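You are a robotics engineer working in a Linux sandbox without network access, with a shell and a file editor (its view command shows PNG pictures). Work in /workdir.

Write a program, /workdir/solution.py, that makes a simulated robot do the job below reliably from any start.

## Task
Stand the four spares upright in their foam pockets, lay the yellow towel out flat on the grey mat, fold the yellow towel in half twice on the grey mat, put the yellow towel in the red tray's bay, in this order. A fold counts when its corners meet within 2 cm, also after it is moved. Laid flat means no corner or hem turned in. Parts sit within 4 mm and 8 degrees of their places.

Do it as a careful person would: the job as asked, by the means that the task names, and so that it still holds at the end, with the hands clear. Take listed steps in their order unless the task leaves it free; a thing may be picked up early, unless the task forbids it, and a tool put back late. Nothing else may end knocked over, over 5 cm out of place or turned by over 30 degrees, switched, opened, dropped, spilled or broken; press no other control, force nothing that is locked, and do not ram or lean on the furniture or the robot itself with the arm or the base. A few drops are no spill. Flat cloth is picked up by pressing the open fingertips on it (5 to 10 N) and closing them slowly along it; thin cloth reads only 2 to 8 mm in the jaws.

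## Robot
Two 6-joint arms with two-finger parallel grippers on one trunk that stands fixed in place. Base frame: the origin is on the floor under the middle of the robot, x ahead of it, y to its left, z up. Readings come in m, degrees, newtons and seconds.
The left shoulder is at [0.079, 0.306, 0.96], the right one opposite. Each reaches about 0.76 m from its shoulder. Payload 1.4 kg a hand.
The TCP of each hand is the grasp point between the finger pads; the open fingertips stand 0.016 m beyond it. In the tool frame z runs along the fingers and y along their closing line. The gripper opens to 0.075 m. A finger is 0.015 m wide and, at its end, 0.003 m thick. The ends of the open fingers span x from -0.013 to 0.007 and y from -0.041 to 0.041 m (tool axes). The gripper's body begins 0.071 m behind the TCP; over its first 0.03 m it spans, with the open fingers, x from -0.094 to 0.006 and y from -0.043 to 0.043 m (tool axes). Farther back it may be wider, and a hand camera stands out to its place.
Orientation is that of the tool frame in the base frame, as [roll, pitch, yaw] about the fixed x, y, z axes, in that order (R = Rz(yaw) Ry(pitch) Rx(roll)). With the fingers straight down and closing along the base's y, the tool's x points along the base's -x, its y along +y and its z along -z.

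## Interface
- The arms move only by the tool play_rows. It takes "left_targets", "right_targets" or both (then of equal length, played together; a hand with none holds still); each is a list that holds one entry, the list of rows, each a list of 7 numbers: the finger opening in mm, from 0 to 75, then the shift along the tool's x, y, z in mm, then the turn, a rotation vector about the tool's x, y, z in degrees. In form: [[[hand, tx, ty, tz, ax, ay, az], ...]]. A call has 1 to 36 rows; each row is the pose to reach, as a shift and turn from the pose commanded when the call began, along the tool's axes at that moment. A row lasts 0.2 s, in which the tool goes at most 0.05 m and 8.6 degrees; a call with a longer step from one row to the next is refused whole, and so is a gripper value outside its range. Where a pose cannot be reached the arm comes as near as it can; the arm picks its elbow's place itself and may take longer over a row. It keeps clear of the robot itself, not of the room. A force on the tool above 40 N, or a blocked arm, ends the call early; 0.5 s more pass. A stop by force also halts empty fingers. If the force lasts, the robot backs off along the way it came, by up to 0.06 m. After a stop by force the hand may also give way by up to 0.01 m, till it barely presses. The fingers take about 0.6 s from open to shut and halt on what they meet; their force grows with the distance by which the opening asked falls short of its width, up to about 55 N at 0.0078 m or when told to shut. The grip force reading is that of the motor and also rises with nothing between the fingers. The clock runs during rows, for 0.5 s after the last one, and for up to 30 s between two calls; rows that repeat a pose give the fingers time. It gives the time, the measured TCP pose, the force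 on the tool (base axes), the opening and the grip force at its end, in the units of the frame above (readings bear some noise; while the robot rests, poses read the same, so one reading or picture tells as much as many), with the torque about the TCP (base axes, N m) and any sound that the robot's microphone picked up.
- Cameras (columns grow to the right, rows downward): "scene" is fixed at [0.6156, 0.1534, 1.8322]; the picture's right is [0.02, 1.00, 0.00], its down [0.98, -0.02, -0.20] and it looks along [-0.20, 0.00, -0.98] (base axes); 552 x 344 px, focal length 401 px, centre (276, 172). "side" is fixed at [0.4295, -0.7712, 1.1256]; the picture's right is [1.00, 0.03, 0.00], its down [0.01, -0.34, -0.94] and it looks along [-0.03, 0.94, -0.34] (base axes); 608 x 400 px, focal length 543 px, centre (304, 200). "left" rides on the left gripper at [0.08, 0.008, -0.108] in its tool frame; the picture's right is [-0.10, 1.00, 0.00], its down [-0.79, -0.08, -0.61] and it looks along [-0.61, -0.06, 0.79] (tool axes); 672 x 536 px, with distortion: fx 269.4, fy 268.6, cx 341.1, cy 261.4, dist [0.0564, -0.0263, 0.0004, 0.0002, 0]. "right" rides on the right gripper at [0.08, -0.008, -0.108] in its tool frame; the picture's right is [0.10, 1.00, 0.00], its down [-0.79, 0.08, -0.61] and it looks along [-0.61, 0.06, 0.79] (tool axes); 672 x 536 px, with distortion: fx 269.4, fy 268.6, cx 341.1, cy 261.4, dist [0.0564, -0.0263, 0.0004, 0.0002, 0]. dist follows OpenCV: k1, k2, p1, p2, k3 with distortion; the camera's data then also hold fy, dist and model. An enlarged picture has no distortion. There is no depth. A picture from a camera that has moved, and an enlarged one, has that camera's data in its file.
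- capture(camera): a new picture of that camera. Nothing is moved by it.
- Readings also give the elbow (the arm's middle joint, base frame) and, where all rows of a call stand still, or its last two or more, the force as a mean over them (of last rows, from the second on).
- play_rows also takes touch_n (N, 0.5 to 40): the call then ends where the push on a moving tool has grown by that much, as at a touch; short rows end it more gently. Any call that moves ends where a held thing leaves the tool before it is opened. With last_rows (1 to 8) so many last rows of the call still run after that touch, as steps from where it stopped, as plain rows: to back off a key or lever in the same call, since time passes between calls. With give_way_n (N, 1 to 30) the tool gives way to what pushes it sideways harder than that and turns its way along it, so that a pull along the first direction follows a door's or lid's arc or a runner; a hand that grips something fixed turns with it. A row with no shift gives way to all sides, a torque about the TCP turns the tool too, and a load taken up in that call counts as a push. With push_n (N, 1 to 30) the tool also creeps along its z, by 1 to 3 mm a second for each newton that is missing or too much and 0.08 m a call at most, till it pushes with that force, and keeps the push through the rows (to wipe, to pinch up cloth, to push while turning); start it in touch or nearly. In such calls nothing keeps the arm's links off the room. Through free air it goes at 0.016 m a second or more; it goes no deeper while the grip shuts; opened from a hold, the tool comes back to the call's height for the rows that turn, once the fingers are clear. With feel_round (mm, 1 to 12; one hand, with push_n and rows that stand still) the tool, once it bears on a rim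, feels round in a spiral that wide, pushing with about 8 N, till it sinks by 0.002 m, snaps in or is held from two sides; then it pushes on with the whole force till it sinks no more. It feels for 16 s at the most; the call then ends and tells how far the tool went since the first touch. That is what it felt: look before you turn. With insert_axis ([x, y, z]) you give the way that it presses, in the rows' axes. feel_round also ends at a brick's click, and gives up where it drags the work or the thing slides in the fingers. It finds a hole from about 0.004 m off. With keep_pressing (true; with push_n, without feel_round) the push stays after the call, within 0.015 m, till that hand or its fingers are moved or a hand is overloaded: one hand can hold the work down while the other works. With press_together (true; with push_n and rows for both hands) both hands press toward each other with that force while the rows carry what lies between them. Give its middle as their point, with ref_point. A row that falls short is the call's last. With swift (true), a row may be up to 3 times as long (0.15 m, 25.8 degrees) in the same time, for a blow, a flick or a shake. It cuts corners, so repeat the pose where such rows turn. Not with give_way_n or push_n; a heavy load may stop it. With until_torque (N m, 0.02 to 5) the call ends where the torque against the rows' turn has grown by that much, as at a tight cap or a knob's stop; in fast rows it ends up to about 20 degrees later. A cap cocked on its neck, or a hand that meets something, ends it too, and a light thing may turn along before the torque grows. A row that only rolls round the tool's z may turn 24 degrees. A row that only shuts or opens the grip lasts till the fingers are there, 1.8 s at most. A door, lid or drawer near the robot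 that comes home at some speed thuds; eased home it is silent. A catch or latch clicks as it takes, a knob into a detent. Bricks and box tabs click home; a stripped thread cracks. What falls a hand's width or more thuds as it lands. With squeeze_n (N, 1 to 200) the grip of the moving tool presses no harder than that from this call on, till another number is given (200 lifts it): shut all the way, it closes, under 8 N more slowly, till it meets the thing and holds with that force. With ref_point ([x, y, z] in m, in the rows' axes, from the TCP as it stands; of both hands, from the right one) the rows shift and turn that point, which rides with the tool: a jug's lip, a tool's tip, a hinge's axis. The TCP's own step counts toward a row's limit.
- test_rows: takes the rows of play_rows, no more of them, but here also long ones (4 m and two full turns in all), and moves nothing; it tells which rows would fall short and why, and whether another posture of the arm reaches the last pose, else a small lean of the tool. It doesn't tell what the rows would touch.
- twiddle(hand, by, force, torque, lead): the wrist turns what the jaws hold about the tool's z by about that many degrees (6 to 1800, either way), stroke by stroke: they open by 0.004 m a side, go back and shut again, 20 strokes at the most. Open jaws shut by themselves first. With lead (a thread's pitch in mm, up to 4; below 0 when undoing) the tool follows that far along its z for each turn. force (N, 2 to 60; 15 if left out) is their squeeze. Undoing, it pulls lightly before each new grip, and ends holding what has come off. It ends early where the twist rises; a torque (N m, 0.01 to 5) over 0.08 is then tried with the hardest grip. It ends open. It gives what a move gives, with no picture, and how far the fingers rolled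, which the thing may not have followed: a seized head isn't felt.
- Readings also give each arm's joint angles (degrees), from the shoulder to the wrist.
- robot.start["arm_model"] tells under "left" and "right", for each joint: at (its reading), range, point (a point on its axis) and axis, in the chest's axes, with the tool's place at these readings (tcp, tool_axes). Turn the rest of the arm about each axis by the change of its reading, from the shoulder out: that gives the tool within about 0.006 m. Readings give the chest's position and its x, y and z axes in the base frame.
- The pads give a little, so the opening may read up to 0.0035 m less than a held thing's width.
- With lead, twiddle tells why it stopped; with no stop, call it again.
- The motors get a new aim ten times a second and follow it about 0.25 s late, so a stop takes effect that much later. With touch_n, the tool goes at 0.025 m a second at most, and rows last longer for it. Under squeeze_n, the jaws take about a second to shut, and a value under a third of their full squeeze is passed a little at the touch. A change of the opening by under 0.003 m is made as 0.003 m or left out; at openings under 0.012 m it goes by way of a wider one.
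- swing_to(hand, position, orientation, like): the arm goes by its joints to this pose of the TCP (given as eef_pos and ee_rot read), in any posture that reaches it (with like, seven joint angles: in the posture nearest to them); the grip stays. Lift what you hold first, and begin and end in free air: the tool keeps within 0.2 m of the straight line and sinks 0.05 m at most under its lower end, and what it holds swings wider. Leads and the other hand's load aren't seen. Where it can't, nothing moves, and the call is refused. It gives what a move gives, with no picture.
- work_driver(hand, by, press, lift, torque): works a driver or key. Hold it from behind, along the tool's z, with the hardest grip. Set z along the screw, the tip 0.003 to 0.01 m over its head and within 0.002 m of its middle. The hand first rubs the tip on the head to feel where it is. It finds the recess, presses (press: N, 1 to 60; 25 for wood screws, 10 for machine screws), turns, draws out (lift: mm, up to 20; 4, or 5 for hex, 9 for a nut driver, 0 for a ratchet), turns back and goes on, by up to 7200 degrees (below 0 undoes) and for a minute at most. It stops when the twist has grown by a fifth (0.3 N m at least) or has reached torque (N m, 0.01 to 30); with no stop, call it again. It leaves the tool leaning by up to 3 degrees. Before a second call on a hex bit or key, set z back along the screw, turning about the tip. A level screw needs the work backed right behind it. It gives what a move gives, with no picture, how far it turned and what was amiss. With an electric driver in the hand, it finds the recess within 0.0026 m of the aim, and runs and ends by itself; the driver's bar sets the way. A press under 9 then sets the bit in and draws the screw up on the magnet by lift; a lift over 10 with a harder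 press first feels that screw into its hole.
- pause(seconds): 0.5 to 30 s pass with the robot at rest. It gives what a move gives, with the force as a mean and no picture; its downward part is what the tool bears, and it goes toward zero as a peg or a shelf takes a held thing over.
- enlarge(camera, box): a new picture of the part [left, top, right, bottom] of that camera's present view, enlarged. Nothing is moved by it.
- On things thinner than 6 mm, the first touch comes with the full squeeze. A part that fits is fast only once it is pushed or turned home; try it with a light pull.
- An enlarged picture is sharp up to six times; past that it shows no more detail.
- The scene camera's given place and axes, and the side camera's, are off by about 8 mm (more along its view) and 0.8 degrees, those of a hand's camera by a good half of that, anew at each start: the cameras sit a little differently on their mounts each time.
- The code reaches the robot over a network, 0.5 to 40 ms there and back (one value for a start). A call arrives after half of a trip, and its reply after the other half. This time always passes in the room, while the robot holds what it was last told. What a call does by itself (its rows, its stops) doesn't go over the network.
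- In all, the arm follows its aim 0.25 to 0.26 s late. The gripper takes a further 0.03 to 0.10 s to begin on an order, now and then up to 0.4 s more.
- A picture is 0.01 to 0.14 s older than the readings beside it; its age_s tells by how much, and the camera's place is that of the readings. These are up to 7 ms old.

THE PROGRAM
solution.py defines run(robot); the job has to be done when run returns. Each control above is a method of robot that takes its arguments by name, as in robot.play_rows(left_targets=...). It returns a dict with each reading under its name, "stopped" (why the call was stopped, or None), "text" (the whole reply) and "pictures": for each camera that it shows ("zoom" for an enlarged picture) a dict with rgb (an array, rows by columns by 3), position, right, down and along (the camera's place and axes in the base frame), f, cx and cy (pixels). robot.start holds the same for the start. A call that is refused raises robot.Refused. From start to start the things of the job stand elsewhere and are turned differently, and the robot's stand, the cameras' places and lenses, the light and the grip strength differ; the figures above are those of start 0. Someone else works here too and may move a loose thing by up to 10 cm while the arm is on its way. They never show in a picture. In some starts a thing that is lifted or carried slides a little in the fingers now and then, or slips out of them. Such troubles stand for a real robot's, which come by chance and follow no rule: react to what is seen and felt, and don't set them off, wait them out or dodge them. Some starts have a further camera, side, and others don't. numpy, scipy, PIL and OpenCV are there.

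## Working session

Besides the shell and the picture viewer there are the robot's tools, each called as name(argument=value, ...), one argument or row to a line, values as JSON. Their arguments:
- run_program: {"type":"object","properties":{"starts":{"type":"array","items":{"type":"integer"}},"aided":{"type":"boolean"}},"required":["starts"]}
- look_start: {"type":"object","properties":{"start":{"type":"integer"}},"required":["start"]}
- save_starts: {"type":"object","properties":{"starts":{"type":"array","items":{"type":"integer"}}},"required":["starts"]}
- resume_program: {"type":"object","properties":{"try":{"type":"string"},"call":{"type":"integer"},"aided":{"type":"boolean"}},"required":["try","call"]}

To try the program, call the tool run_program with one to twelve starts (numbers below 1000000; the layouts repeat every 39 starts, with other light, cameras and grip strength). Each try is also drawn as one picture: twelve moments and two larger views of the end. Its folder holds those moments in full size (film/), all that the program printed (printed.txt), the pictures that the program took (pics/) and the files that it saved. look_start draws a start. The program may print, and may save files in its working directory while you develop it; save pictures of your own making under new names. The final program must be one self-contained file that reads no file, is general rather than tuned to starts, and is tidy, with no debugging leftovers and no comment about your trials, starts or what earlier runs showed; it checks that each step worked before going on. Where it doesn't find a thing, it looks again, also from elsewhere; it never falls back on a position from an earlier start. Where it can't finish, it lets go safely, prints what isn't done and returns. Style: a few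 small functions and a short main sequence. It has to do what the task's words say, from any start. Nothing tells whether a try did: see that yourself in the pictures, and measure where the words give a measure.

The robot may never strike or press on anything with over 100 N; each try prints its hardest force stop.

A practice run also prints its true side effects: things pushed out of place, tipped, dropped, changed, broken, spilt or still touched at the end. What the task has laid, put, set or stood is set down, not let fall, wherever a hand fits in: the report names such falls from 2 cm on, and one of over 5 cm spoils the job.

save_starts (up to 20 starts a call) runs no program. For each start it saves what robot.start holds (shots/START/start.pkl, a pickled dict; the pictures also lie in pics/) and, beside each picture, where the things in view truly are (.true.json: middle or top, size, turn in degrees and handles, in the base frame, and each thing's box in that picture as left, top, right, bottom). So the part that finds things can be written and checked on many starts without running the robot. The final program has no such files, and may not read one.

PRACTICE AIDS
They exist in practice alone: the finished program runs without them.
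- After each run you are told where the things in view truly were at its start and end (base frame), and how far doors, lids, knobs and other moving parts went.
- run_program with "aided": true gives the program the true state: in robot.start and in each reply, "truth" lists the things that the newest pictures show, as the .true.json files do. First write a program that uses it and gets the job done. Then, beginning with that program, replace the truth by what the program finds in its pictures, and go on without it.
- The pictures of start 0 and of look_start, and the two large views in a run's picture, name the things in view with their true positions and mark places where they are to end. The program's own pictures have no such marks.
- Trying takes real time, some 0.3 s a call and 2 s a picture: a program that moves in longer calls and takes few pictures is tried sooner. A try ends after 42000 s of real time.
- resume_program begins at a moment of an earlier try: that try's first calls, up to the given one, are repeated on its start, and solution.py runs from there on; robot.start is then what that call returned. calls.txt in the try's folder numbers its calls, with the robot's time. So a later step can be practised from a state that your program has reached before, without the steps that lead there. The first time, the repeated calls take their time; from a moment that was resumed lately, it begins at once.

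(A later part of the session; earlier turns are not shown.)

```bash
cd /workdir; cat src/c_arm.py src/d_room.py
```

```text
# ---------------------------------------------------------------- arms

JOINTS = [0, 1, 3, 4, 5, 6]
BACKLASH = np.radians([0.22, 0.0, 0.0, 0.2, 0.0, 0.47])
SLACK = np.radians([0.3, 1.32, 0.95, 0.8, 0.5, 0.5]) + BACKLASH  # how far a joint trails its command
STIFFNESS = np.array([80.0, 80.0, 80.0, 10.0, 10.0, 10.0])       # N m per radian


class Chain:
    """The kinematics of one arm, up to the middle between its fingertips."""

    def __init__(self, start, hand, error=np.zeros(12)):
        model, chest = start["arm_model"][hand], np.array(start["chest position"])
        points, axes = np.array(model["point"])[JOINTS] + chest, np.array(model["axis"])[JOINTS]
        tool = Rotation.from_matrix(np.transpose(model["tool_axes"])).as_matrix()
        self.home = np.radians(model["at"])[JOINTS] - error[:6]
        self.range = np.radians(model["range"])[JOINTS].T
        self.safe = self.range + np.radians([[1, 1, 20, 1, 1, 1], [-1] * 6])
        self.easy = self.range + np.radians([[4, 4, 30, 4, 4, 4], [-4] * 6])
        self.tip = shifted((model["tcp"] + chest + FINGERTIP * tool[:, 2], tool), error[6:], points[0])
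        self.points = np.array([shifted((p, tool), error[6:], points[0])[0] for p in points])
        self.axes = np.array([turn(error[9:]) @ unit(a) for a in axes])

    def pose(self, q):
        """The fingertip pose at these joint angles, and its Jacobian."""
        R, t, points, axes = np.eye(3), np.zeros(3), [], []
        for point, axis, angle in zip(self.points, self.axes, q - self.home):
            points.append(R @ point + t)
            axes.append(R @ axis)
            R = R @ turn(axis * angle)
            t = points[-1] - R @ point
        p = R @ self.tip[0] + t
        return (p, R @ self.tip[1]), np.c_[np.cross(axes, p - points), axes].T

    def solve(self, goal, q=None, limits=None):
        """Joint angles that reach the goal's position and, as nearly as the arm can, its orientation."""
        low, high = self.easy if limits is None else limits
        q = np.clip(self.guess(goal) if q is None else q, low, high)
        for weights in np.repeat([[1.0, 0.02], [1.0, 0.007]], 3, axis=1):
            for _ in range(30):
                (p, R), J = self.pose(q)
                error = np.r_[weights * np.r_[goal[0] - p, angle_of(goal[1] @ R.T)], np.zeros(6)]
                slopes = np.r_[J * weights[:, None], 0.07 * weights[3] * np.eye(6)]
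                step = lsq_linear(slopes, error, (low - q, high - q), "bvls").x
                q = q + step * min(1, 0.3 / (np.abs(step).max() + 1e-9))
                if np.abs(step).max() < 3e-4:
                    break
        return q

    def guess(self, goal):
        q = np.radians([0.0, 45, 80, 50, 90, 0])
        q[0] = bearing(goal[0] - self.points[0]) * self.axes[0, 2]
        (_, R), J = self.pose(q)
        q[5] = angle_of(goal[1] @ R.T) @ J[3:, 5]
        return q


class Arm:
    """One arm: its readings, what it was last told, and what its camera has shown of its errors."""

    def __init__(self, start, hand):
        self.start, self.hand = start, hand
        self.stated = self.true = Chain(start, hand)
        self.base = self.stated.points[0]
        # Errors of the six joints, of the base's pose and of the camera's mount.
        self.error = np.zeros(18)
        self.doubt = spread([0.015] + [0.035] * 5, [0.015, 0.015, 0.004], [0.004, 0.004, 0.012],
                            [0.005] * 3, [0.006] * 3)
        self.play, self.strain, self.sag = np.zeros(6), np.zeros(6), np.radians([0, -0.22, -0.25, 0, 0, 0])
        self.read(start)
        self.command, self.aim, self.q_seen = self.reading, self.pose, self.q
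        self.opening, self.grey, self.stuck = 0.075, None, False

    def read(self, reply):
        R = Rotation.from_euler("xyz", reply[self.hand + "_ee_rot"], degrees=True).as_matrix()
        self.reading = reply[self.hand + "_eef_pos"] + FINGERTIP * R[:, 2], R
        self.angles = [float(angle) for angle in reply[self.hand + "_joint angles"]]
        self.q = self.stated.solve(self.reading, np.radians(self.angles)[JOINTS], self.stated.range) - self.play
        self.pose = self.true.pose(self.q)[0]
        self.width, self.squeeze = reply[self.hand + "_grip_width"], reply[self.hand + "_gripper_force"]
        self.force = np.array(reply[self.hand + "_force"])

    def nearest(self, goal):
        """The pose that the arm would take for this goal."""
        return self.true.pose(self.true.solve(goal))[0]

    def reaches(self, goal, slant=0.02):
        p, R = self.nearest(goal)
        return norm(p - goal[0]) < 0.002 and norm(angle_of(R @ goal[1].T)) < slant

    def commands(self, path, forces):
        """Poses to command so that the soft joints follow the path and press with these forces."""
        lag = self.stated.solve(self.command, self.q, self.stated.range) - self.q - self.strain - self.sag
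        lag = np.clip(lag, -1.6 * SLACK, 1.6 * SLACK)
        low, high, poses = np.minimum(-SLACK, lag), np.maximum(SLACK, lag), []
        for before, q, force in zip([self.q] + path, path, forces):
            lag = np.clip(lag + 12 * (q - before), low, high)
            self.strain = self.true.pose(q)[1][:3].T @ force / STIFFNESS
            told = np.clip(q + lag + self.strain + self.sag, *(self.stated.range + [[0.01], [-0.01]]))
            poses.append(self.stated.pose(told)[0])
        self.lag, self.play = lag, BACKLASH * np.clip(lag / SLACK, -1, 1)
        return poses

    def row(self, pose, opening):
        (p0, R0), (p, R) = self.command, pose
        shift = R0.T @ (p - p0 - FINGERTIP * (R - R0)[:, 2])
        return np.r_[opening * 1000, shift * 1000, np.degrees(angle_of(R0.T @ R))].tolist()

    def camera(self, picture):
        """The camera's believed pose, and how it depends on the errors."""
        (eye, axes), (p, R) = View.stated_pose(picture), self.reading
        mount = R.T @ (eye - p), R.T @ axes
        mount = shifted(mount, self.error[12:], mount[0])
        (p, R), J = self.true.pose(self.q)
        eye = p + R @ mount[0]
        slopes = np.c_[lever(eye - p) @ J, lever(eye - self.base), np.kron(np.eye(2), R)]
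        return (eye, R @ mount[1]), slopes

    def finger_offset(self, pictures):
        """How far from their stated place, in tool axes, the pictures show the ends of the open fingers."""
        view, (p, R) = View(pictures[-1]), self.reading
        light = cv2.GaussianBlur(np.float32([picture["rgb"] for picture in pictures]).max((0, 3)), (0, 0), 0.5)
        ends = np.array([p + R @ [0.007, side * (self.width / 2 + 0.0015), 0] for side in (-1, 1)])
        patch, found = np.stack(np.meshgrid(np.arange(-30, 30, 0.25), np.arange(-26, 36, 0.25)), -1), []
        for pixel in view.project(ends):
            values = view.sample(light, pixel + patch)
            blobs = ndimage.label(values < np.percentile(values, [4, 50]).mean())[0]
            rows, columns = np.nonzero(blobs == np.bincount(blobs[-1], blobs[-1] > 0).argmax())
            found.append(pixel + [patch[0, columns[rows < rows.min() + 6], 0].mean(), patch[rows.min(), 0, 1]])
        a, b = view.rays(found)
        depths = np.linalg.lstsq(np.c_[-a, b], ends[1] - ends[0], rcond=None)[0]
        return R.T @ (view.pose[0] + np.c_[a, b] @ depths / 2 - ends.mean(0))

    def learn_fingers(self, offset):
        slopes = np.c_[np.zeros((3, 12)), -lever(np.array([-0.075, 0, 0.124]))[:3]]
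        left_over = spread([0.0006] * 3)
        self.learn(slopes, slopes @ self.doubt @ slopes.T + left_over, offset - slopes @ self.error, left_over)

    def learn(self, slopes, prior, change, left_over):
        """Kalman update from a fit that began with this prior and ended at change with left_over doubt."""
        gain = self.doubt @ slopes.T @ np.linalg.inv(prior)
        self.error = self.error + gain @ change
        self.doubt = self.doubt - gain @ (prior - left_over) @ gain.T
        self.true = Chain(self.start, self.hand, self.error[:12])
        self.pose = self.true.pose(self.q)[0]


def lever(arm):
    """How a small shift and turn about a pivot move a point at this distance from it."""
    return np.block([[np.eye(3), np.cross(np.eye(3), arm).T], [np.zeros((3, 3)), np.eye(3)]])


def between(a, b, share):
    return a[0] + (b[0] - a[0]) * share, a[1] @ turn(angle_of(a[1].T @ b[1]) * share)


def around(base, a, b, share):
    """A point on the way from a to b that swings round the base."""
    start, end = (complex(*(p - base)[:2]) for p in (a, b))
    swung = np.angle(start) + share * np.angle(end / start)
    reach = abs(start) + share * (abs(end) - abs(start))
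    return at_height(base + reach * heading(swung), a[2] + share * (b[2] - a[2]))


def rows_needed(a, b):
    return max(norm(b[0] - a[0]) / 0.046, norm(angle_of(a[1].T @ b[1])) / 0.146)


class Rig:
    """The robot: moves both arms in the frame of the bench, and takes located pictures."""

    def __init__(self, robot):
        self.robot, self.t = robot, 0.0
        self.arm = {hand: Arm(robot.start, hand) for hand in HANDS}
        self.scene = robot.start["pictures"]["scene"]
        self.bench, self.terrain, self.spares, self.missed = None, None, make_spares(), []

    def call(self, control, **arguments):
        try:
            reply = getattr(self.robot, control)(**arguments)
        except self.robot.Refused as refusal:
            raise Trouble(f"the robot refused {control}: {refusal}") from refusal
        if "left_eef_pos" in reply:
            for arm in self.arm.values():
                arm.read(reply)
                if reply.get("stopped"):
                    arm.command, arm.strain = arm.reading, np.zeros(6)
        self.last = reply  #dbg
        self.t = reply.get("t", self.t)
        if "truth" in reply: self.truth = {**getattr(self, "truth", {}), **{t["name"]: t for t in reply["truth"]}}  #dbg
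        return reply

    def play(self, paths, openings=None, forces=None, **options):
        """Follows joint paths of equal length."""
        count = len(next(iter(paths.values())))
        plans, rows = {}, {hand: [] for hand in paths}
        for hand, path in paths.items():
            arm = self.arm[hand]
            push = np.broadcast_to((forces or {}).get(hand, 0.0), (count, 3))
            plans[hand] = [arm.command] + arm.commands(path, push)
            arm.aim = arm.true.pose(path[-1])[0]
        for i in range(count):
            parts = int(max(rows_needed(*plan[i:i + 2]) for plan in plans.values())) + 1
            for hand, plan in plans.items():
                opening = openings[hand][i] if openings else self.arm[hand].opening
                rows[hand] += [(between(*plan[i:i + 2], (k + 1) / parts), opening) for k in range(parts)]
        while rows[hand]:
            turned = [max(norm(self.arm[h].row(*rows[h][k])[4:]) for h in rows) for k in range(len(rows[hand]))]
            length = min(36, np.argmax(np.r_[turned, 180] > 165))
            self.send({h: r[:length] for h, r in rows.items()}, **options)
            rows = {h: r[length:] for h, r in rows.items()}
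        for hand in paths: a = self.arm[hand]; note(f"   t={self.t} {hand} p={a.pose[0]} e={np.round((a.pose[0] - a.aim[0]) * 1000, 1)} r={np.degrees(angle_of(a.pose[1] @ a.aim[1].T)).round(1)} tilt={np.degrees(tilt(-a.pose[1][:, 2])):.0f} F={a.force} w={a.width} g={a.squeeze} dq={np.degrees(a.q - paths[hand][-1]).round(1)}")  #dbg

    def send(self, rows, **options):
        """Plays one call of poses with openings, and makes sure that it ran to its end."""
        targets = {hand + "_targets": [[self.arm[hand].row(*row) for row in rows[hand]]] for hand in rows}
        reply = self.call("play_rows", **targets, **options)
        short = any("out of reach" in key for key in reply)
        for hand, (*_, (pose, opening)) in rows.items():
            self.arm[hand].opening = opening
            if short:
                self.regain(hand)
            elif not reply["stopped"]:
                self.arm[hand].command = pose
            self.arm[hand].stuck = short
        if short or reply["stopped"]:
            note("SHORT" if short else "STOP", self.t, reply["stopped"], [v for k, v in reply.items() if "out of reach" in k])  #dbg
            raise Trouble("a move was stopped" if reply["stopped"] else "an arm cannot go there")

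    def regain(self, hand):
        """Commands a hand afresh, since a call that fell short leaves its last command unknown.

        If the hand cannot stay where it is, it goes a little up, and outward or to its own side."""
        arm = self.arm[hand]
        (p, R), arm.command, arm.strain = arm.reading, arm.reading, np.zeros(6)
        angles = Rotation.from_matrix(R).as_euler("xyz", degrees=True).tolist()
        outward = unit(unit(at_height(p - arm.base, 0)) + X)
        for shift in (0.004 * Z, 0.03 * Z + 0.02 * outward, 0.03 * Z + 0.04 * SIDE[hand] * Y)[arm.stuck:]:
            with contextlib.suppress(Trouble):
                self.call("swing_to", hand=hand, position=(p + shift - FINGERTIP * R[:, 2]).tolist(),
                          orientation=angles, like=arm.angles)
                arm.command = p + shift, R
                note("   regained", shift)  #dbg
                break

    def move(self, ways, step=0.04, swing=False, opening=None, **options):
        """Takes each hand through its poses: along straight lines, or round its base with swing."""
        ways = {hand: way if isinstance(way, list) else [way] for hand, way in ways.items()}
        paths = {hand: [self.arm[hand].q] for hand in ways}
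        legs = list(zip(*ways.values()))
        for goals in legs:
            ends = {}
            for hand, goal in zip(ways, goals):
                chain = self.arm[hand].true
                ends[hand] = [(q, chain.pose(q)[0]) for q in (paths[hand][-1], chain.solve(goal))]
            length = max(max(norm(b[0] - a[0]) / step, np.abs(q1 - q0).max() / 0.14)
                         for (q0, a), (q1, b) in ends.values())
            shares = np.linspace(0, 1, int(length) + 2)[1:]
            if goals is legs[-1] and length * step > 0.012:
                shares = np.r_[shares[:-1], 1 - shares[0] * np.array([0.4, 0.12, 0])]
            for hand, ((q0, a), (q1, b)) in ends.items():
                chain = self.arm[hand].true
                for share in shares:
                    q, p = q0 + (q1 - q0) * share, a[0] + (b[0] - a[0]) * share
                    if swing:
                        p = around(self.arm[hand].base, a[0], b[0], share)
                    paths[hand].append(chain.solve((p, chain.pose(q)[0][1]), q, chain.safe))
        for hand in ways if opening is not None else ():
            self.arm[hand].opening = opening
        self.play({hand: path[1:] for hand, path in paths.items()}, **options)

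    def travel(self, goals, height=TRAVEL, **options):
        """Goes up to a safe height, across, and down to the goals."""
        ways = {}
        for hand, (p, R) in goals.items():
            here, turned = self.arm[hand].pose
            ways[hand] = [(at_height(here, max(here[2], height)), turned), (at_height(p, max(p[2], height)), R), (p, R)]
        legs = [k for k in range(3) if k == 1 or any(
            norm(way[k][0] - (way[1][0] if k else self.arm[hand].pose[0])) > 0.005 for hand, way in ways.items())]
        self.move({hand: [way[k] for k in legs] for hand, way in ways.items()}, 0.045, swing=True, **options)

    def settle(self, goals, tolerance=0.0015, tries=2):
        """Repeats the move until the hands have got there."""
        for _ in range(tries):
            off = {hand: goal for hand, goal in goals.items() if norm(self.arm[hand].pose[0] - goal[0]) > tolerance}
            if not off:
                return
            self.move(off)

    def lift(self, hands, height, **options):
        self.move({h: (self.arm[h].pose[0] + height * Z, self.arm[h].aim[1]) for h in hands}, **options)

    def grip(self, hands, opening, **options):
        targets = {hand + "_targets": [[[opening * 1000] + [0.0] * 6]] for hand in hands}
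        self.call("play_rows", **targets, **options)
        for hand in hands:
            self.arm[hand].opening = opening
        note("   grip", self.t, [(self.arm[h].width, self.arm[h].squeeze) for h in hands], self.last["stopped"])  #dbg

    def park(self, hands=HANDS):
        """Swings the hands aside, out of the scene camera's view of the bench."""
        ways = {}
        for hand in hands:
            out = heading({"left": 1.33, "right": -0.26}[hand])
            goal = at_height(self.arm[hand].base + 0.22 * out, 0.98)
            if norm(self.arm[hand].pose[0] - goal) > 0.02:
                ways[hand] = goal, hand_down(np.cross(Z, out))
        if ways:
            self.travel(ways)

    def look(self, hand):
        """A picture from a hand, located on the bench by its edges; this also corrects the arm's model."""
        arm = self.arm[hand]
        picture = self.call("capture", camera=hand)["pictures"][hand]
        drift = min(1.0, np.abs(arm.q - arm.q_seen).max() / 0.5)
        arm.doubt, arm.q_seen = arm.doubt + drift * spread([0.004] * 6, [0.001] * 3, [0] * 9), arm.q
        pose, slopes = arm.camera(picture)
        prior = slopes @ arm.doubt @ slopes.T + spread([0.0005] * 3, [0.002] * 3)
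        view, edges = View(picture, pose), self.bench.edges(pose[0])
        arm.grey = view.classify(view.find_grey(self.bench.mat.centre, 0.42) if arm.grey is None else arm.grey).grey
        reaches = (48, 32, 20, 12, 6, 3) if np.trace(prior[3:, 3:]) > 0.03 ** 2 else (16, 10, 6, 3)
        change, left_over, agreeing = fit_edges(view, lambda x: (shifted(pose, x, pose[0]), edges), prior, reaches)
        before = arm.pose  #dbg
        if len(agreeing) >= 20:
            arm.learn(slopes, prior, change, left_over)
            view.pose = shifted(pose, change, pose[0])
        note("   look", hand, len(agreeing), "d", ((arm.pose[0] - before[0]) * 1000).round(1), np.degrees(change[3:]).round(1), "sd", (np.sqrt(np.diag(left_over))[:3] * 1000).round(1))  #dbg
        self.keep(picture, view, hand)  #dbg
        return view

    def get_bearings(self):
        """Finds the bench, and from above it where each hand and its fingertips truly are."""
        self.park()
        self.bench = Bench(self.call("capture", camera="scene")["pictures"]["scene"])
        pictures = {hand: [] for hand in HANDS}
        for ahead, aside, up, twist in ((-0.1, 0.16, 0.2, 0.3), (-0.05, 0.15, 0.13, -0.3), (-0.08, 0.15, 0.11, 0.1)):
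            middle = self.bench.mat.centre + [ahead, -0.03, up]
            self.move({h: (middle + SIDE[h] * aside * Y, hand_down(heading(np.pi / 2 - SIDE[h] * twist)))
                       for h in HANDS}, 0.045, swing=True, opening=0.075)
            for hand in HANDS:
                pictures[hand].append(self.look(hand).picture)
        for hand, arm in self.arm.items():
            arm.learn_fingers(arm.finger_offset(pictures[hand]))
            note("FINGERS", hand, (arm.finger_offset(pictures[hand]) * 1000).round(1))  #dbg

    def enlarge(self, camera, view, centre, radius):
        """An enlarged picture of what a camera, located by this view, sees around a point."""
        pixels = view.project(centre + radius * np.r_[view.pose[1].T[:2], -view.pose[1].T[:2]])
        box = np.clip([pixels.min(0), pixels.max(0)], 0, view.limit + 1).round().astype(int)
        if (box[1] - box[0]).min() < 10:
            raise Trouble("a place is out of the camera's view")
        picture = self.call("enlarge", camera=camera, box=box.ravel().tolist())["pictures"]["zoom"]
        pose = view.pose[0], view.pose[1] @ View.stated_pose(view.picture)[1].T @ View.stated_pose(picture)[1]
        closer = View(picture, pose).classify(self.bench.grey if camera == "scene" else view.grey)
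        self.keep(picture, closer, "zoom" if camera == "scene" else "near")  #dbg
        return closer

    def overview(self, centre, radius):
        return self.enlarge("scene", View(self.scene, self.bench.eye), centre, radius)

    def keep(self, picture, view, tag):  #dbg
        self.kept = getattr(self, "kept", 0) + 1  #dbg
        pickle.dump(dict(picture=picture, pose=view.pose, grey=view.grey, spares={s.name: s.pose for s in self.spares}, bench=dict(eye=self.bench.eye, **{n: (r.centre, r.yaw, r.size) for n, r in vars(self.bench).items() if isinstance(r, Rect)}), t=self.t, truth=getattr(self, "truth", None), arms={h: dict(pose=a.pose, reading=a.reading, width=a.width, error=a.error) for h, a in self.arm.items()}), open(f"v{self.kept:03d}_{tag}.pkl", "wb"))  #dbg
        note("   view", self.kept, tag)  #dbg


# ---------------------------------------------------------------- room for the hands

@functools.cache
def hand_points(opening):
    """Points on the outside of a hand, in tool axes from the middle between its fingertips."""
    points = [[0.087 + a, b, -0.133 + c] for a, b, c in 0.017 * np.r_[np.eye(3), -np.eye(3)]]
    points += [[x, 0, -0.135] for x in (0.02, 0.045)]
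    for up in (0.0, 0.008, 0.016, 0.026, 0.04, 0.056, 0.071):
        back, thick = np.interp(up, [0, 0.04, 0.058, 0.071], [0.009, 0.04, 0.06, 0.094]), 0.003 + 0.54 * up
        for x in np.linspace(0.007, -back, 2 + int(back / 0.012)):
            points += [[x, side * (opening / 2 + t), -up] for side in (-1, 1) for t in (0, thick / 2, thick)]
    points += [[x, y, -0.08] for x in (-0.094, -0.044, 0.006) for y in (-0.043, 0, 0.043)]
    points += [[-0.044 + 0.035 * a, 0.035 * b, -up] for a, b, _ in map(heading, range(6)) for up in (0.13, 0.19)]
    return np.array(points)


class Terrain:
    """A map of the heights on the bench."""

    STEP, MIDDLE, SIZE = 0.002, np.array([0.5, 0.1, TABLE]), (1.0, 1.6)

    def __init__(self, bench, spares):
        self.grid = level_grid(self.MIDDLE, self.SIZE, self.STEP)
        self.table = Rect(bench.mat.point(TABLE_SHIFT, 0), bench.mat.yaw, TABLE_SIZE)
        walled = np.abs(self.table.local(self.grid)[..., 1]) > TABLE_SIZE[1] / 2 + 0.01
        self.tops = np.where(walled, TABLE + 0.17, TABLE).astype(np.float32)
        for rect in (bench.board, bench.tray, bench.foam, bench.bay, Rect(DECK_TOP * Z, 0, DECK_SIZE)):
            self.cover(rect.corners(), rect.centre[2])
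        for spare in spares:
            self.cover(placed(bench.foam.pose, section(spare.size + 0.005) + spare.pocket * Y), POCKET_FLOOR)

    def cells(self, points):
        cells = np.rint((np.asarray(points)[..., :2] - self.grid[0, 0, :2]) / self.STEP).astype(np.int32)
        return np.clip(cells, 0, np.subtract(self.tops.shape, 1), dtype=np.int32)

    def cover(self, points, top):
        cv2.fillConvexPoly(self.tops, cv2.convexHull(self.cells(points)[:, ::-1].copy()), float(top))

    def heap_up(self, view, colour, height):
        """Adds the heaps of cloth of this colour that a view shows."""
        mask = (view.classes_at(view.project(self.grid + 0.015 * Z)) & colour > 0).astype(np.uint8)
        mask = cv2.morphologyEx(mask, cv2.MORPH_CLOSE, np.ones((5, 5)))
        depth = cv2.distanceTransform(cv2.morphologyEx(mask, cv2.MORPH_OPEN, np.ones((13, 13))), cv2.DIST_L2, 3)
        self.tops = np.maximum(self.tops, TABLE + np.minimum(height, np.sqrt(depth * self.STEP * 2.2 * height)))

    def including(self, spares):
        terrain = copy.copy(self)
        terrain.tops = self.tops.copy()
        for points in (placed(spare.pose, spare.hull) for spare in spares if spare.pose):
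            terrain.cover(points, points[:, 2].max())
        return terrain

    def at(self, points):
        cells = self.cells(points)
        return self.tops[cells[..., 0], cells[..., 1]]

    def gaps(self, points, margin=0.0):
        """How high points are above the highest ground within a margin."""
        shifts = margin * np.array([X, Y, -X, -Y]) if margin else [0.0]
        return points[..., 2] - np.max([self.at(points + shift) for shift in shifts], 0)

    def hides(self, points):
        return self.gaps(points, 0.006) < -0.004
```

```bash
cd /workdir; cat src/f_spare_plans.py src/g_spare_moves.py
```

```text
# ---------------------------------------------------------------- planning a spare's move

YAWS = np.array([turn(Z * k * np.pi / 12) for k in range(24)])


def awkwardness(arm, points, turns):
    """How hard poses are for an arm, by their reach, their lean and the roll of the wrist."""
    out = (points - arm.base) * [1, 1, 0]
    reach = np.linalg.norm(out, axis=-1, keepdims=True)
    lean = np.clip(3.7 * (reach - 0.45), 0, 0.8)
    slant = np.linalg.norm(turns[..., 2] - np.sin(lean) * out / reach + np.cos(lean) * Z, axis=-1)
    roll = 1 + (turns[..., 0] * out / reach).sum(-1)
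    return slant + 0.15 * roll ** 2 + 4 * (np.abs(reach[..., 0] - 0.36) - 0.1).clip(0)


def grasps(spare):
    """Poses of the fingertips in the spare's frame that come from above, with their prices and widths."""
    up = spare.pose[1][2]
    for closing in YAWS @ heading(bearing(np.cross(up, Z))) if spare.round else (X, Y, -X, -Y):
        for pitch in np.arange(-16, 16) * np.pi / 16:
            R = hand_down(closing, pitch)
            if abs(closing @ up) < 0.35 and R[:, 2] @ up < -0.55:
                depth = spare.size[2] - 0.027 if abs(pitch) < 0.3 else 0.011
                middle = np.clip(-3 * R[2, 2], -1, 1) * (spare.size[2] / 2 - depth) * Z
                for price, rise in ((0, 0), (0.5, (depth - 0.004) * Z if up[2] > 0.5 else 0.005 * up)):
                    yield price, (middle + rise + R @ [0.002, 0, 0.008], R), norm(spare.size * closing)


def spots(rig, spare, ground, hand, handy):
    """Clear level places on the mat and in the bay, with their prices; handy ones are in the right hand's reach."""
    grid = level_grid(rig.bench.mat.centre - 0.1 * Y, (0.39, 0.72), 0.015).reshape(-1, 3)
    tops = ground.at(grid[:, None] + np.vstack([section((size, size)) for size in (0.03, 0.06, 0.09)]))
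    grid[:, 2] = tops.min(1)
    reach, passing = (np.linalg.norm((grid - rig.arm[h].base)[:, :2], axis=1) for h in (hand, "right"))
    way = np.linalg.norm((grid - spare.pose[0])[:, :2], axis=1)
    prices = (way + (way < 0.05) + 4 * (np.abs(reach - 0.36) - 0.06).clip(0)
              + 4 * (0.28 - grid[:, 0]).clip(0) + 5 * (ground.table.outside(grid) + 0.08).clip(0)
              + (passing > 0.47) * (99 if handy else 0.5) + 99 * (passing < 0.22)
              + 99 * (np.ptp(tops, axis=1) > 0.001) + 99 * (grid[:, 2] > BAY_FLOOR + 0.001)
              + (grid[:, 2] > TABLE + 0.001) * (0.3 if spare.pose[1][2, 2] > 0.8 else 0.8))
    for _ in range(8):
        best = prices.argmin()
        if prices[best] < 99:
            yield grid[best], prices[best]
        prices[np.linalg.norm(grid - grid[best], axis=1) < 0.04] = 99


class Move:
    """A way for a hand to take a spare, and to put it in its "pocket", "stand" it or "lay" it somewhere else."""

    def __init__(self, rig, spare, hand, aim):
        self.rig, self.spare, self.hand, self.aim, self.arm = rig, spare, hand, aim, rig.arm[hand]
        self.ground = rig.terrain.including([other for other in rig.spares if other is not spare])
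        self.grasp = self.target = self.width = self.opening = None

    def room(self, pose, opening, margin):
        return self.ground.gaps(placed(pose, hand_points(round(opening, 3))), margin).min()

    def holds(self, steady):
        """The best ways to take the spare; with steady, near to how the hand is turned now."""
        ways = []
        for price, grasp, width in grasps(self.spare):
            pose = compose(self.spare.pose, grasp)
            price += awkwardness(self.arm, *pose) + abs(pose[1][2, 1]) + steady * norm(pose[1] - self.arm.pose[1]) / 2
            if price < 3 and (self.aim != "pocket" or grasp[1][2, 2] < -0.97):
                for play, margin, extra in ((0.02, 0.008, 0), (0.014, 0.004, 0.25), (0.008, 0.002, 0.6)):
                    if self.room(pose, width + play, margin) > 0.001:
                        ways.append((price + extra, grasp, width, width + play))
                        break
        ways.sort(key=first)
        slant = 0.02 if self.aim == "pocket" else 0.07
        return [way for way in ways[:80] if self.arm.reaches(compose(self.spare.pose, way[1]), slant)]

    def targets(self, grasp, places):
        """Poses in which the spare, held like this, could be set down, with their prices."""
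        rest = np.eye(3)
        if self.aim == "lay":
            rest = aligned(-at_height(grasp[1][:, 2], 0), Z)
        turns = self.rig.bench.foam.axes @ YAWS[::12 if self.aim == "pocket" and not self.spare.round else 1] @ rest
        for place, price in places:
            centre = place - (self.spare.hull @ rest[2]).min() * Z
            prices = price + awkwardness(self.arm, centre + turns @ grasp[0], turns @ grasp[1])
            prices += 2 * turns[:, :, 2] @ unit(at_height(centre - self.arm.base, 0))
            yield from ((p, (centre, R)) for p, R in zip(prices, turns))

    def choose(self, holds, least_room=0.001):
        """Settles on the easiest of these holds together with a target; tells whether there is one."""
        places = [(at_height(self.rig.bench.foam.point(0, self.spare.pocket), POCKET_FLOOR), 0)]
        if self.aim != "pocket" and holds:
            places = list(spots(self.rig, self.spare, self.ground, self.hand, self.spare.pose[1][2, 2] > 0.8))
        ways = [(hold[0] + price, target, hold) for hold in holds for price, target in self.targets(hold[1], places)]
        unreached = np.zeros((0, 3, 3))
        for _, target, (_, grasp, width, opening) in sorted(ways, key=first)[:6000]:
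            pose = compose(target, grasp)
            alike = np.sum(np.linalg.norm(unreached - pose[1], axis=(1, 2)) < 0.3)
            if alike < 3 and self.room(pose, width + 0.008, 0.002 if self.aim == "pocket" else 0.01) > least_room:
                if self.arm.reaches(pose):
                    self.grasp, self.target, self.width, self.opening = grasp, target, width, opening
                    note("plan", self.spare.name, self.hand, self.aim, f"price {_:.2f} tries {len(unreached)} pick tilt {np.degrees(tilt(-compose(self.spare.pose, grasp)[1][:, 2])):.0f} place tilt {np.degrees(tilt(-pose[1][:, 2])):.0f} open {opening - width:.3f}", target[0], target[1][:, 2].round(2))  #dbg
                    return True
                unreached = np.r_[unreached, [pose[1]]]
        return False

    def has_target(self):
        """Settles on a target that suits the way in which the spare is held; tells whether there is one."""
        return any(self.choose([(0, self.grasp, self.width, self.opening)], room) for room in (0.001, -0.004))

    def route(self):
        """Poses that carry the spare low, round what stands high and clear of the table's edge, to above its target."""
        chain, start, end = self.arm.true, self.arm.pose[0], compose(self.target, self.grasp)
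        end = raised(end, 0.028 if self.aim == "pocket" else 0.015)
        shares = np.linspace(0, 1, int(norm(end[0] - start) / 0.03) + 3)[1:]
        turns = [chain.pose(self.arm.q + share * (chain.solve(end) - self.arm.q))[0][1] for share in shares]
        body = np.vstack([hand_points(round(self.width, 3)), placed(inverse(self.grasp), self.spare.hull)])
        routes = []
        for bend in np.linspace(-0.6, 0.6, 13):
            line = at_height(end[0] - start, 0)
            points = start + np.outer(shares, line) + np.outer(np.sin(np.pi * shares), np.cross(line, Z) * bend)
            gaps = self.ground.gaps(points[:, None] + body @ np.transpose(turns, (0, 2, 1)), 0.015).min(1)
            points[:, 2] += ndimage.maximum_filter1d(0.013 - gaps, 3)
            points[-1, 2] = max(points[-1, 2], end[0][2])
            risk = 2 * (np.abs(np.linalg.norm((points - self.arm.base)[:, :2], axis=1) - 0.38) - 0.14).clip(0)
            risk += 12 * (self.ground.table.outside(points) + 0.1).clip(0) ** 2
            routes.append(((points[:, 2] + risk).mean() + 0.02 * abs(bend), list(zip(points, turns))))
        route = min(routes, key=first)[1]
        return [(at_height(start, max(start[2], route[0][0][2])), self.arm.pose[1])] + route


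def plan_move(rig, spare, near=None):
    """The move that takes the spare furthest on its way to its pocket, if there is one; near is a hand above it."""
    hands = sorted(HANDS, key=lambda hand: norm(rig.arm[hand].base - spare.pose[0]))
    aims = ("stand",) if spare.pose[1][2, 2] > 0.8 else ("stand", "lay")
    for aim, hand in [("pocket", "right")] + [(aim, hand) for aim in aims for hand in hands]:
        move = Move(rig, spare, hand, aim)
        if move.choose(move.holds(steady=hand == near)):
            return move
    return None


# ---------------------------------------------------------------- moving the spares

# The toe's way into a pocket: how far it is ahead of its place and above the foam, and the spare's lean.
WAY_IN = ((-0.004, 0.007, 0.17), (-0.004, -0.0055, 0.17), (0.007, -0.0055, 0.17), (0.007, -0.0065, 0.12),
          (0.007, -0.0075, 0.07), (0.005, -0.0085, 0.025), (0.003, -0.0105, 0), (0, -0.018, 0))


def places_to_look(rig, spare, last, wide):
    """Where a spare may be: where it last was, then where scene views of the board and beyond suggest."""
    others, bench = [s.pose[0] for s in rig.spares if s.pose], rig.bench
    if last:
        yield last[0]
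    for centre in (bench.board.centre, None, bench.mat.centre, bench.tray.centre):
        view = wide if centre is None else rig.overview(centre, 0.23)
        yield from spare.sightings(view, rig.terrain, others)[:3]


def misses(rig, point):
    """How often a hand has come to this point in vain since the last time that one took something."""
    return sum(norm(point - missed) < 0.025 for missed in rig.missed)


def best_fit(rig, spare, looks):
    """The pose that fits best in these looks: views, each with a place and the way in which the top may point."""
    best, others = (FAIR_FIT, None), [other.pose[0] for other in rig.spares if other.pose]
    for view, near, top in looks:
        score, pose = spare.seek(view, rig.terrain, near, top)
        if pose and all(norm(pose[0] - other) > 0.022 for other in others):
            best = max(best, (score - 0.2 * min(2, misses(rig, pose[0])), pose), key=first)
        if best[0] > GOOD_FIT:
            break
    return best[1]


def scene_looks(rig, places):
    """Close scene views of these places; a spare that lies there has mostly toppled away from the board's middle."""
    board, tried = rig.bench.board, []
    for near in places:
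        if all(norm(near - place) > 0.01 for place in tried):
            tried.append(near)
            middle = board.point(np.clip(board.local(near)[0], -0.1, 0.1), 0)
            yield rig.overview(near, 0.07), near, unit(Z + unit(at_height(near - middle, 0)))


def hand_looks(rig, spare):
    """Views from the hands at a few places above the bench, where they may show the spare."""
    for hand, ahead, aside in (("left", 0.3, 0.1), ("left", 0.3, -0.15), ("right", 0.3, 0.15), ("right", 0.3, -0.1)):
        rig.park([OTHER[hand]])
        rig.travel({hand: (at_height(rig.arm[hand].base + [ahead, aside, 0], 1.0), hand_down(Y))})
        view = rig.look(hand)
        for near in spare.sightings(view, rig.terrain, [other.pose[0] for other in rig.spares if other.pose]):
            yield view, near, Z


def survey(rig):
    """Maps the bench and finds the spares; returns those that are not in their pockets."""
    rig.park()
    bench, wide = rig.bench, rig.overview(rig.bench.mat.centre, 0.5)
    bench.follow(wide)
    close, last = rig.overview(bench.foam.centre, 0.13), {spare: spare.pose for spare in rig.spares}
    for spare in rig.spares:
        spare.seated = spare.seated and spare.shows_at(close, spare.seat(bench.foam.pose))
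        spare.pose = spare.seat(bench.foam.pose) if spare.seated else None
    (centre, R), share = fit_foam(close, bench, rig.spares, spread(0.003, 0.003, 1e-4, 1e-4, 1e-4, 0.01))
    note("survey foam", ((centre - bench.foam.centre) * 1000).round(1), round(share, 2))  #dbg
    bench.tray = Rect(at_height(centre - FOAM_SHIFT * R[:, 0], TRAY_RIM), bearing(R[:, 0]), TRAY_SIZE)
    rig.terrain = Terrain(bench, rig.spares)
    rig.terrain.heap_up(wide, YELLOW, 0.075)
    rig.terrain.heap_up(wide, NAVY, 0.14)
    for spare in rig.spares:
        spare.pose = spare.pose or best_fit(rig, spare, scene_looks(rig, places_to_look(rig, spare, last[spare], wide)))
    for spare in rig.spares:
        spare.pose = spare.pose or best_fit(rig, spare, hand_looks(rig, spare))
    tell(rig, "survey")  #dbg
    return [spare for spare in rig.spares if not spare.seated]


def close_look(rig, hand, centre, radius=0.055):
    return rig.enlarge(hand, rig.look(hand), centre, radius)


def way_up(pose, height):
    """The pose of a hand that is drawn back by this much, upward between the planes of its fingers."""
    closing = pose[1][:, 1]
    return pose[0] + height * unit(Z - closing[2] * closing), pose[1]


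def viewpoint(rig, spare):
    """The nearer hand and a pose well above the spare, for a closer look where no way to take it is known."""
    hand = min(HANDS, key=lambda h: norm(rig.arm[h].base - spare.pose[0]))
    out = unit(at_height(spare.pose[0] - rig.arm[hand].base, 0))
    return hand, (spare.pose[0] + 0.05 * Z - 0.02 * out, hand_down(np.cross(Z, out)))


def approach(rig, spare):
    """Brings a hand above the spare and looks at it until the plan holds; returns the move."""
    move = plan_move(rig, spare)
    rig.missed.append(spare.pose[0])
    for _ in range(4):
        hand, aimed = (move.hand, compose(spare.pose, move.grasp)) if move else viewpoint(rig, spare)
        rig.park([OTHER[hand]])
        rig.arm[hand].opening = move.opening if move else 0.075
        rig.travel({hand: way_up(aimed, 0.05)})
        if not spare.find_again(close_look(rig, hand, spare.pose[0]), rig.terrain):
            break
        tell(rig, "approach", spare)  #dbg
        move = plan_move(rig, spare, near=hand)
        if not move:
            raise Trouble(f"the {spare.name} cannot be taken where it lies")
        goal = compose(spare.pose, move.grasp)
        if move.hand == hand and norm(goal[0] - aimed[0]) < 0.015 and norm(goal[1] - aimed[1]) < 0.6:
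            rig.missed.clear()
            return move
    raise Trouble(f"the {spare.name} is not where it was seen")


def holds_spare(arm):
    return arm.opening == 0 and arm.width > 0.02


def look_at_hold(move, radius=0.055):
    """Measures how the spare sits in the fingers, where it may have slid or swung; returns the view."""
    arm, spare = move.arm, move.spare
    if not holds_spare(arm):
        raise Trouble(f"the {spare.name} is not in the fingers")
    view = close_look(move.rig, move.hand, compose(arm.pose, inverse(move.grasp))[0], radius)
    expected = compose(arm.pose, inverse(move.grasp))
    score, spare.pose = spare.find_in_hand(view, move.rig.terrain, expected, arm.pose)
    move.grasp, move.width = compose(inverse(spare.pose), arm.pose), arm.width
    note("   hold", round(score, 2), (arm.pose[1].T @ (spare.pose[0] - expected[0]) * 1000).round(1), np.degrees(arm.pose[1].T @ angle_of(spare.pose[1] @ expected[1].T)).round(1), arm.width); tell(move.rig, "hold", spare)  #dbg
    return view


def pick_up(move):
    rig, hand, goal = move.rig, move.hand, compose(move.spare.pose, move.grasp)
    rig.move({hand: [way_up(goal, 0.025), goal]}, step=0.015, opening=move.opening)
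    rig.settle({hand: goal}, 0.006, 1)
    if (move.arm.pose[0] - goal[0])[2] > 0.009:
        raise Trouble(f"the fingers did not get round the {move.spare.name}")
    rig.grip([hand], 0.0, squeeze_n=move.spare.squeeze)
    move.grasp = compose(inverse(move.spare.pose), move.arm.pose)
    move.grasp[0][:] -= move.grasp[1][:, 1] * (move.grasp[1][:, 1] @ move.grasp[0])
    rig.lift([hand], 0.022, step=0.012)
    look_at_hold(move)
    if placed(inverse(move.grasp), move.spare.hull[:-1])[:, 2].min() > -0.006:
        raise Trouble(f"the {move.spare.name} has slid to the fingertips")


def release(move, play):
    move.rig.grip([move.hand], min(0.075, move.arm.width + play))
    move.rig.lift([move.hand], 0.05, step=0.02)


def set_down(move):
    """Sets the spare down on a clear place, and looks how it has come to rest."""
    rig, hand, spare = move.rig, move.hand, move.spare
    if not move.has_target():
        raise Trouble(f"there is no place for the {spare.name} as it is held")
    rig.move({hand: move.route()}, step=0.033)
    look_at_hold(move)
    goal = compose(move.target, move.grasp)
    rig.move({hand: [raised(goal, 0.008), raised(goal, -0.002)]}, step=0.008)
    if (move.arm.pose[0] - goal[0])[2] > 0.002:
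        rig.move({hand: raised(goal, -0.004)})
    spare.pose = compose(move.arm.pose, inverse(move.grasp))
    release(move, 0.014)
    spare.find_again(close_look(rig, hand, spare.pose[0]), rig.terrain)
    tell(rig, "released", spare)  #dbg


def way_in(move, foam, toe):
    """Poses of the hand that lean the spare over a point of its foot's edge, the toe, dip that into the pocket,
    slide it against the pocket's wall, stand the spare up about it and push it home."""
    spare, poses = move.spare, []
    centre, R = compose(spare.seat(foam), (0 * Z, move.rig.bench.foam.axes.T @ move.target[1]))
    pivot, axis = centre + R @ (toe - spare.size[2] / 2 * Z), R @ np.cross(Z, unit(toe / spare.size ** 2))
    for ahead, up, lean in WAY_IN:
        shift = (FOAM_TOP - POCKET_FLOOR + up) * Z + ahead * R @ (2 * toe / spare.size)
        poses.append(compose(shifted((centre, R), np.r_[shift, lean * axis], pivot), move.grasp))
    return poses


def toes(move):
    """The points of the foot's edge with which the hand can lead the spare in, the farthest from the arm first."""
    found, inward = [], unit(at_height(move.arm.base - move.target[0], 0))
    for toe in section(move.spare.size)[4::8] if not move.spare.round else section(move.spare.size)[::4]:
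        dipped = way_in(move, move.rig.bench.foam.pose, toe)[1]
        if move.room(dipped, move.width, 0.002) > -0.002 and move.arm.reaches(dipped, 0.035):
            found.append((inward @ move.target[1] @ unit(toe), toe))
    return [toe for _, toe in sorted(found, key=first)]


def see_foam(move):
    """The foam's pose, from a view that also shows how the spare is held."""
    view = look_at_hold(move, 0.075)
    foam, share = fit_foam(view, move.rig.bench, move.rig.spares, spread(0.003, 0.003, 0.001, 0.003, 0.003, 0.008))
    note("   line", round(share, 2), round(view.share(move.rig.bench.foam, RED | WOOD), 2), "foam", ((foam[0] - move.rig.bench.foam.centre) * 1000).round(1))  #dbg
    if share < 0.15 or view.share(move.rig.bench.foam, RED | WOOD) > 0.15:
        raise Trouble("the foam is not where it was seen")
    return foam


def insert(move):
    """Leads the spare into its pocket and lets go once it is felt and seen to stand there; tells whether it does."""
    rig, hand, spare = move.rig, move.hand, move.spare
    for attempt in range(4):
        choices = toes(move)[:3] if move.has_target() else []
        if not choices:
            break
        toe = choices[attempt % len(choices)]
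        rig.move({hand: move.route() + way_in(move, rig.bench.foam.pose, toe)[:1]}, step=0.033)
        way = way_in(move, see_foam(move), toe)
        before = move.grasp  #dbg
        rig.move({hand: way}, step=0.003)
        foam = see_foam(move)
        trial_report(move, foam, toe, way, before, len(choices))  #dbg
        if (move.arm.pose[0] - way[-1][0])[2] < 0.0095 and spare.is_sunk(foam):
            release(move, 0.009)
            spare.seated = True
            return True
        rig.lift([hand], 0.028, step=0.01)
    return False


def seat_spare(rig, spare):
    """Moves the spare, from one hand to the other and upright as needed, until it stands in its pocket."""
    for _ in range(6):
        if not spare.pose:
            break
        move = approach(rig, spare)
        try:
            pick_up(move)
            if move.aim == "pocket":
                if insert(move):
                    return
                move.aim = "stand"
            set_down(move)
        except Trouble:
            abandon(move)
            raise
    raise Trouble(f"the {spare.name} did not get to its pocket")


def abandon(move):
    """Sets a spare that is still held down on what lies under it, and takes the hand away."""
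    if holds_spare(move.arm):
        points = placed(compose(move.arm.pose, inverse(move.grasp)), move.spare.hull)
        with contextlib.suppress(Trouble):
            move.rig.lift([move.hand], -move.ground.gaps(points).min(), step=0.008)
    release(move, max(0.01, move.width - move.arm.width))


def stand_spares(rig):
    """Stands every spare in its pocket; tells whether they all are."""
    tries = dict.fromkeys(rig.spares, 0)

    def order(spare):
        in_the_way = spare.pose and spare.pose[0][1] < rig.bench.mat.centre[1] + 0.1
        return spare.pose is None, tries[spare] // 2, not in_the_way

    for _ in range(18):
        try:
            loose = survey(rig)
            if not loose or min(tries[spare] for spare in loose) > 4:
                return not loose
            if rig.t > LIMIT - 200: return True  #dbg
            for spare in sorted(loose, key=order):
                tries[spare] += 1
                seat_spare(rig, spare)
        except Trouble as trouble:
            print("Trying again:", trouble)
            note("TROUBLE", rig.t, trouble)  #dbg
    return False
```

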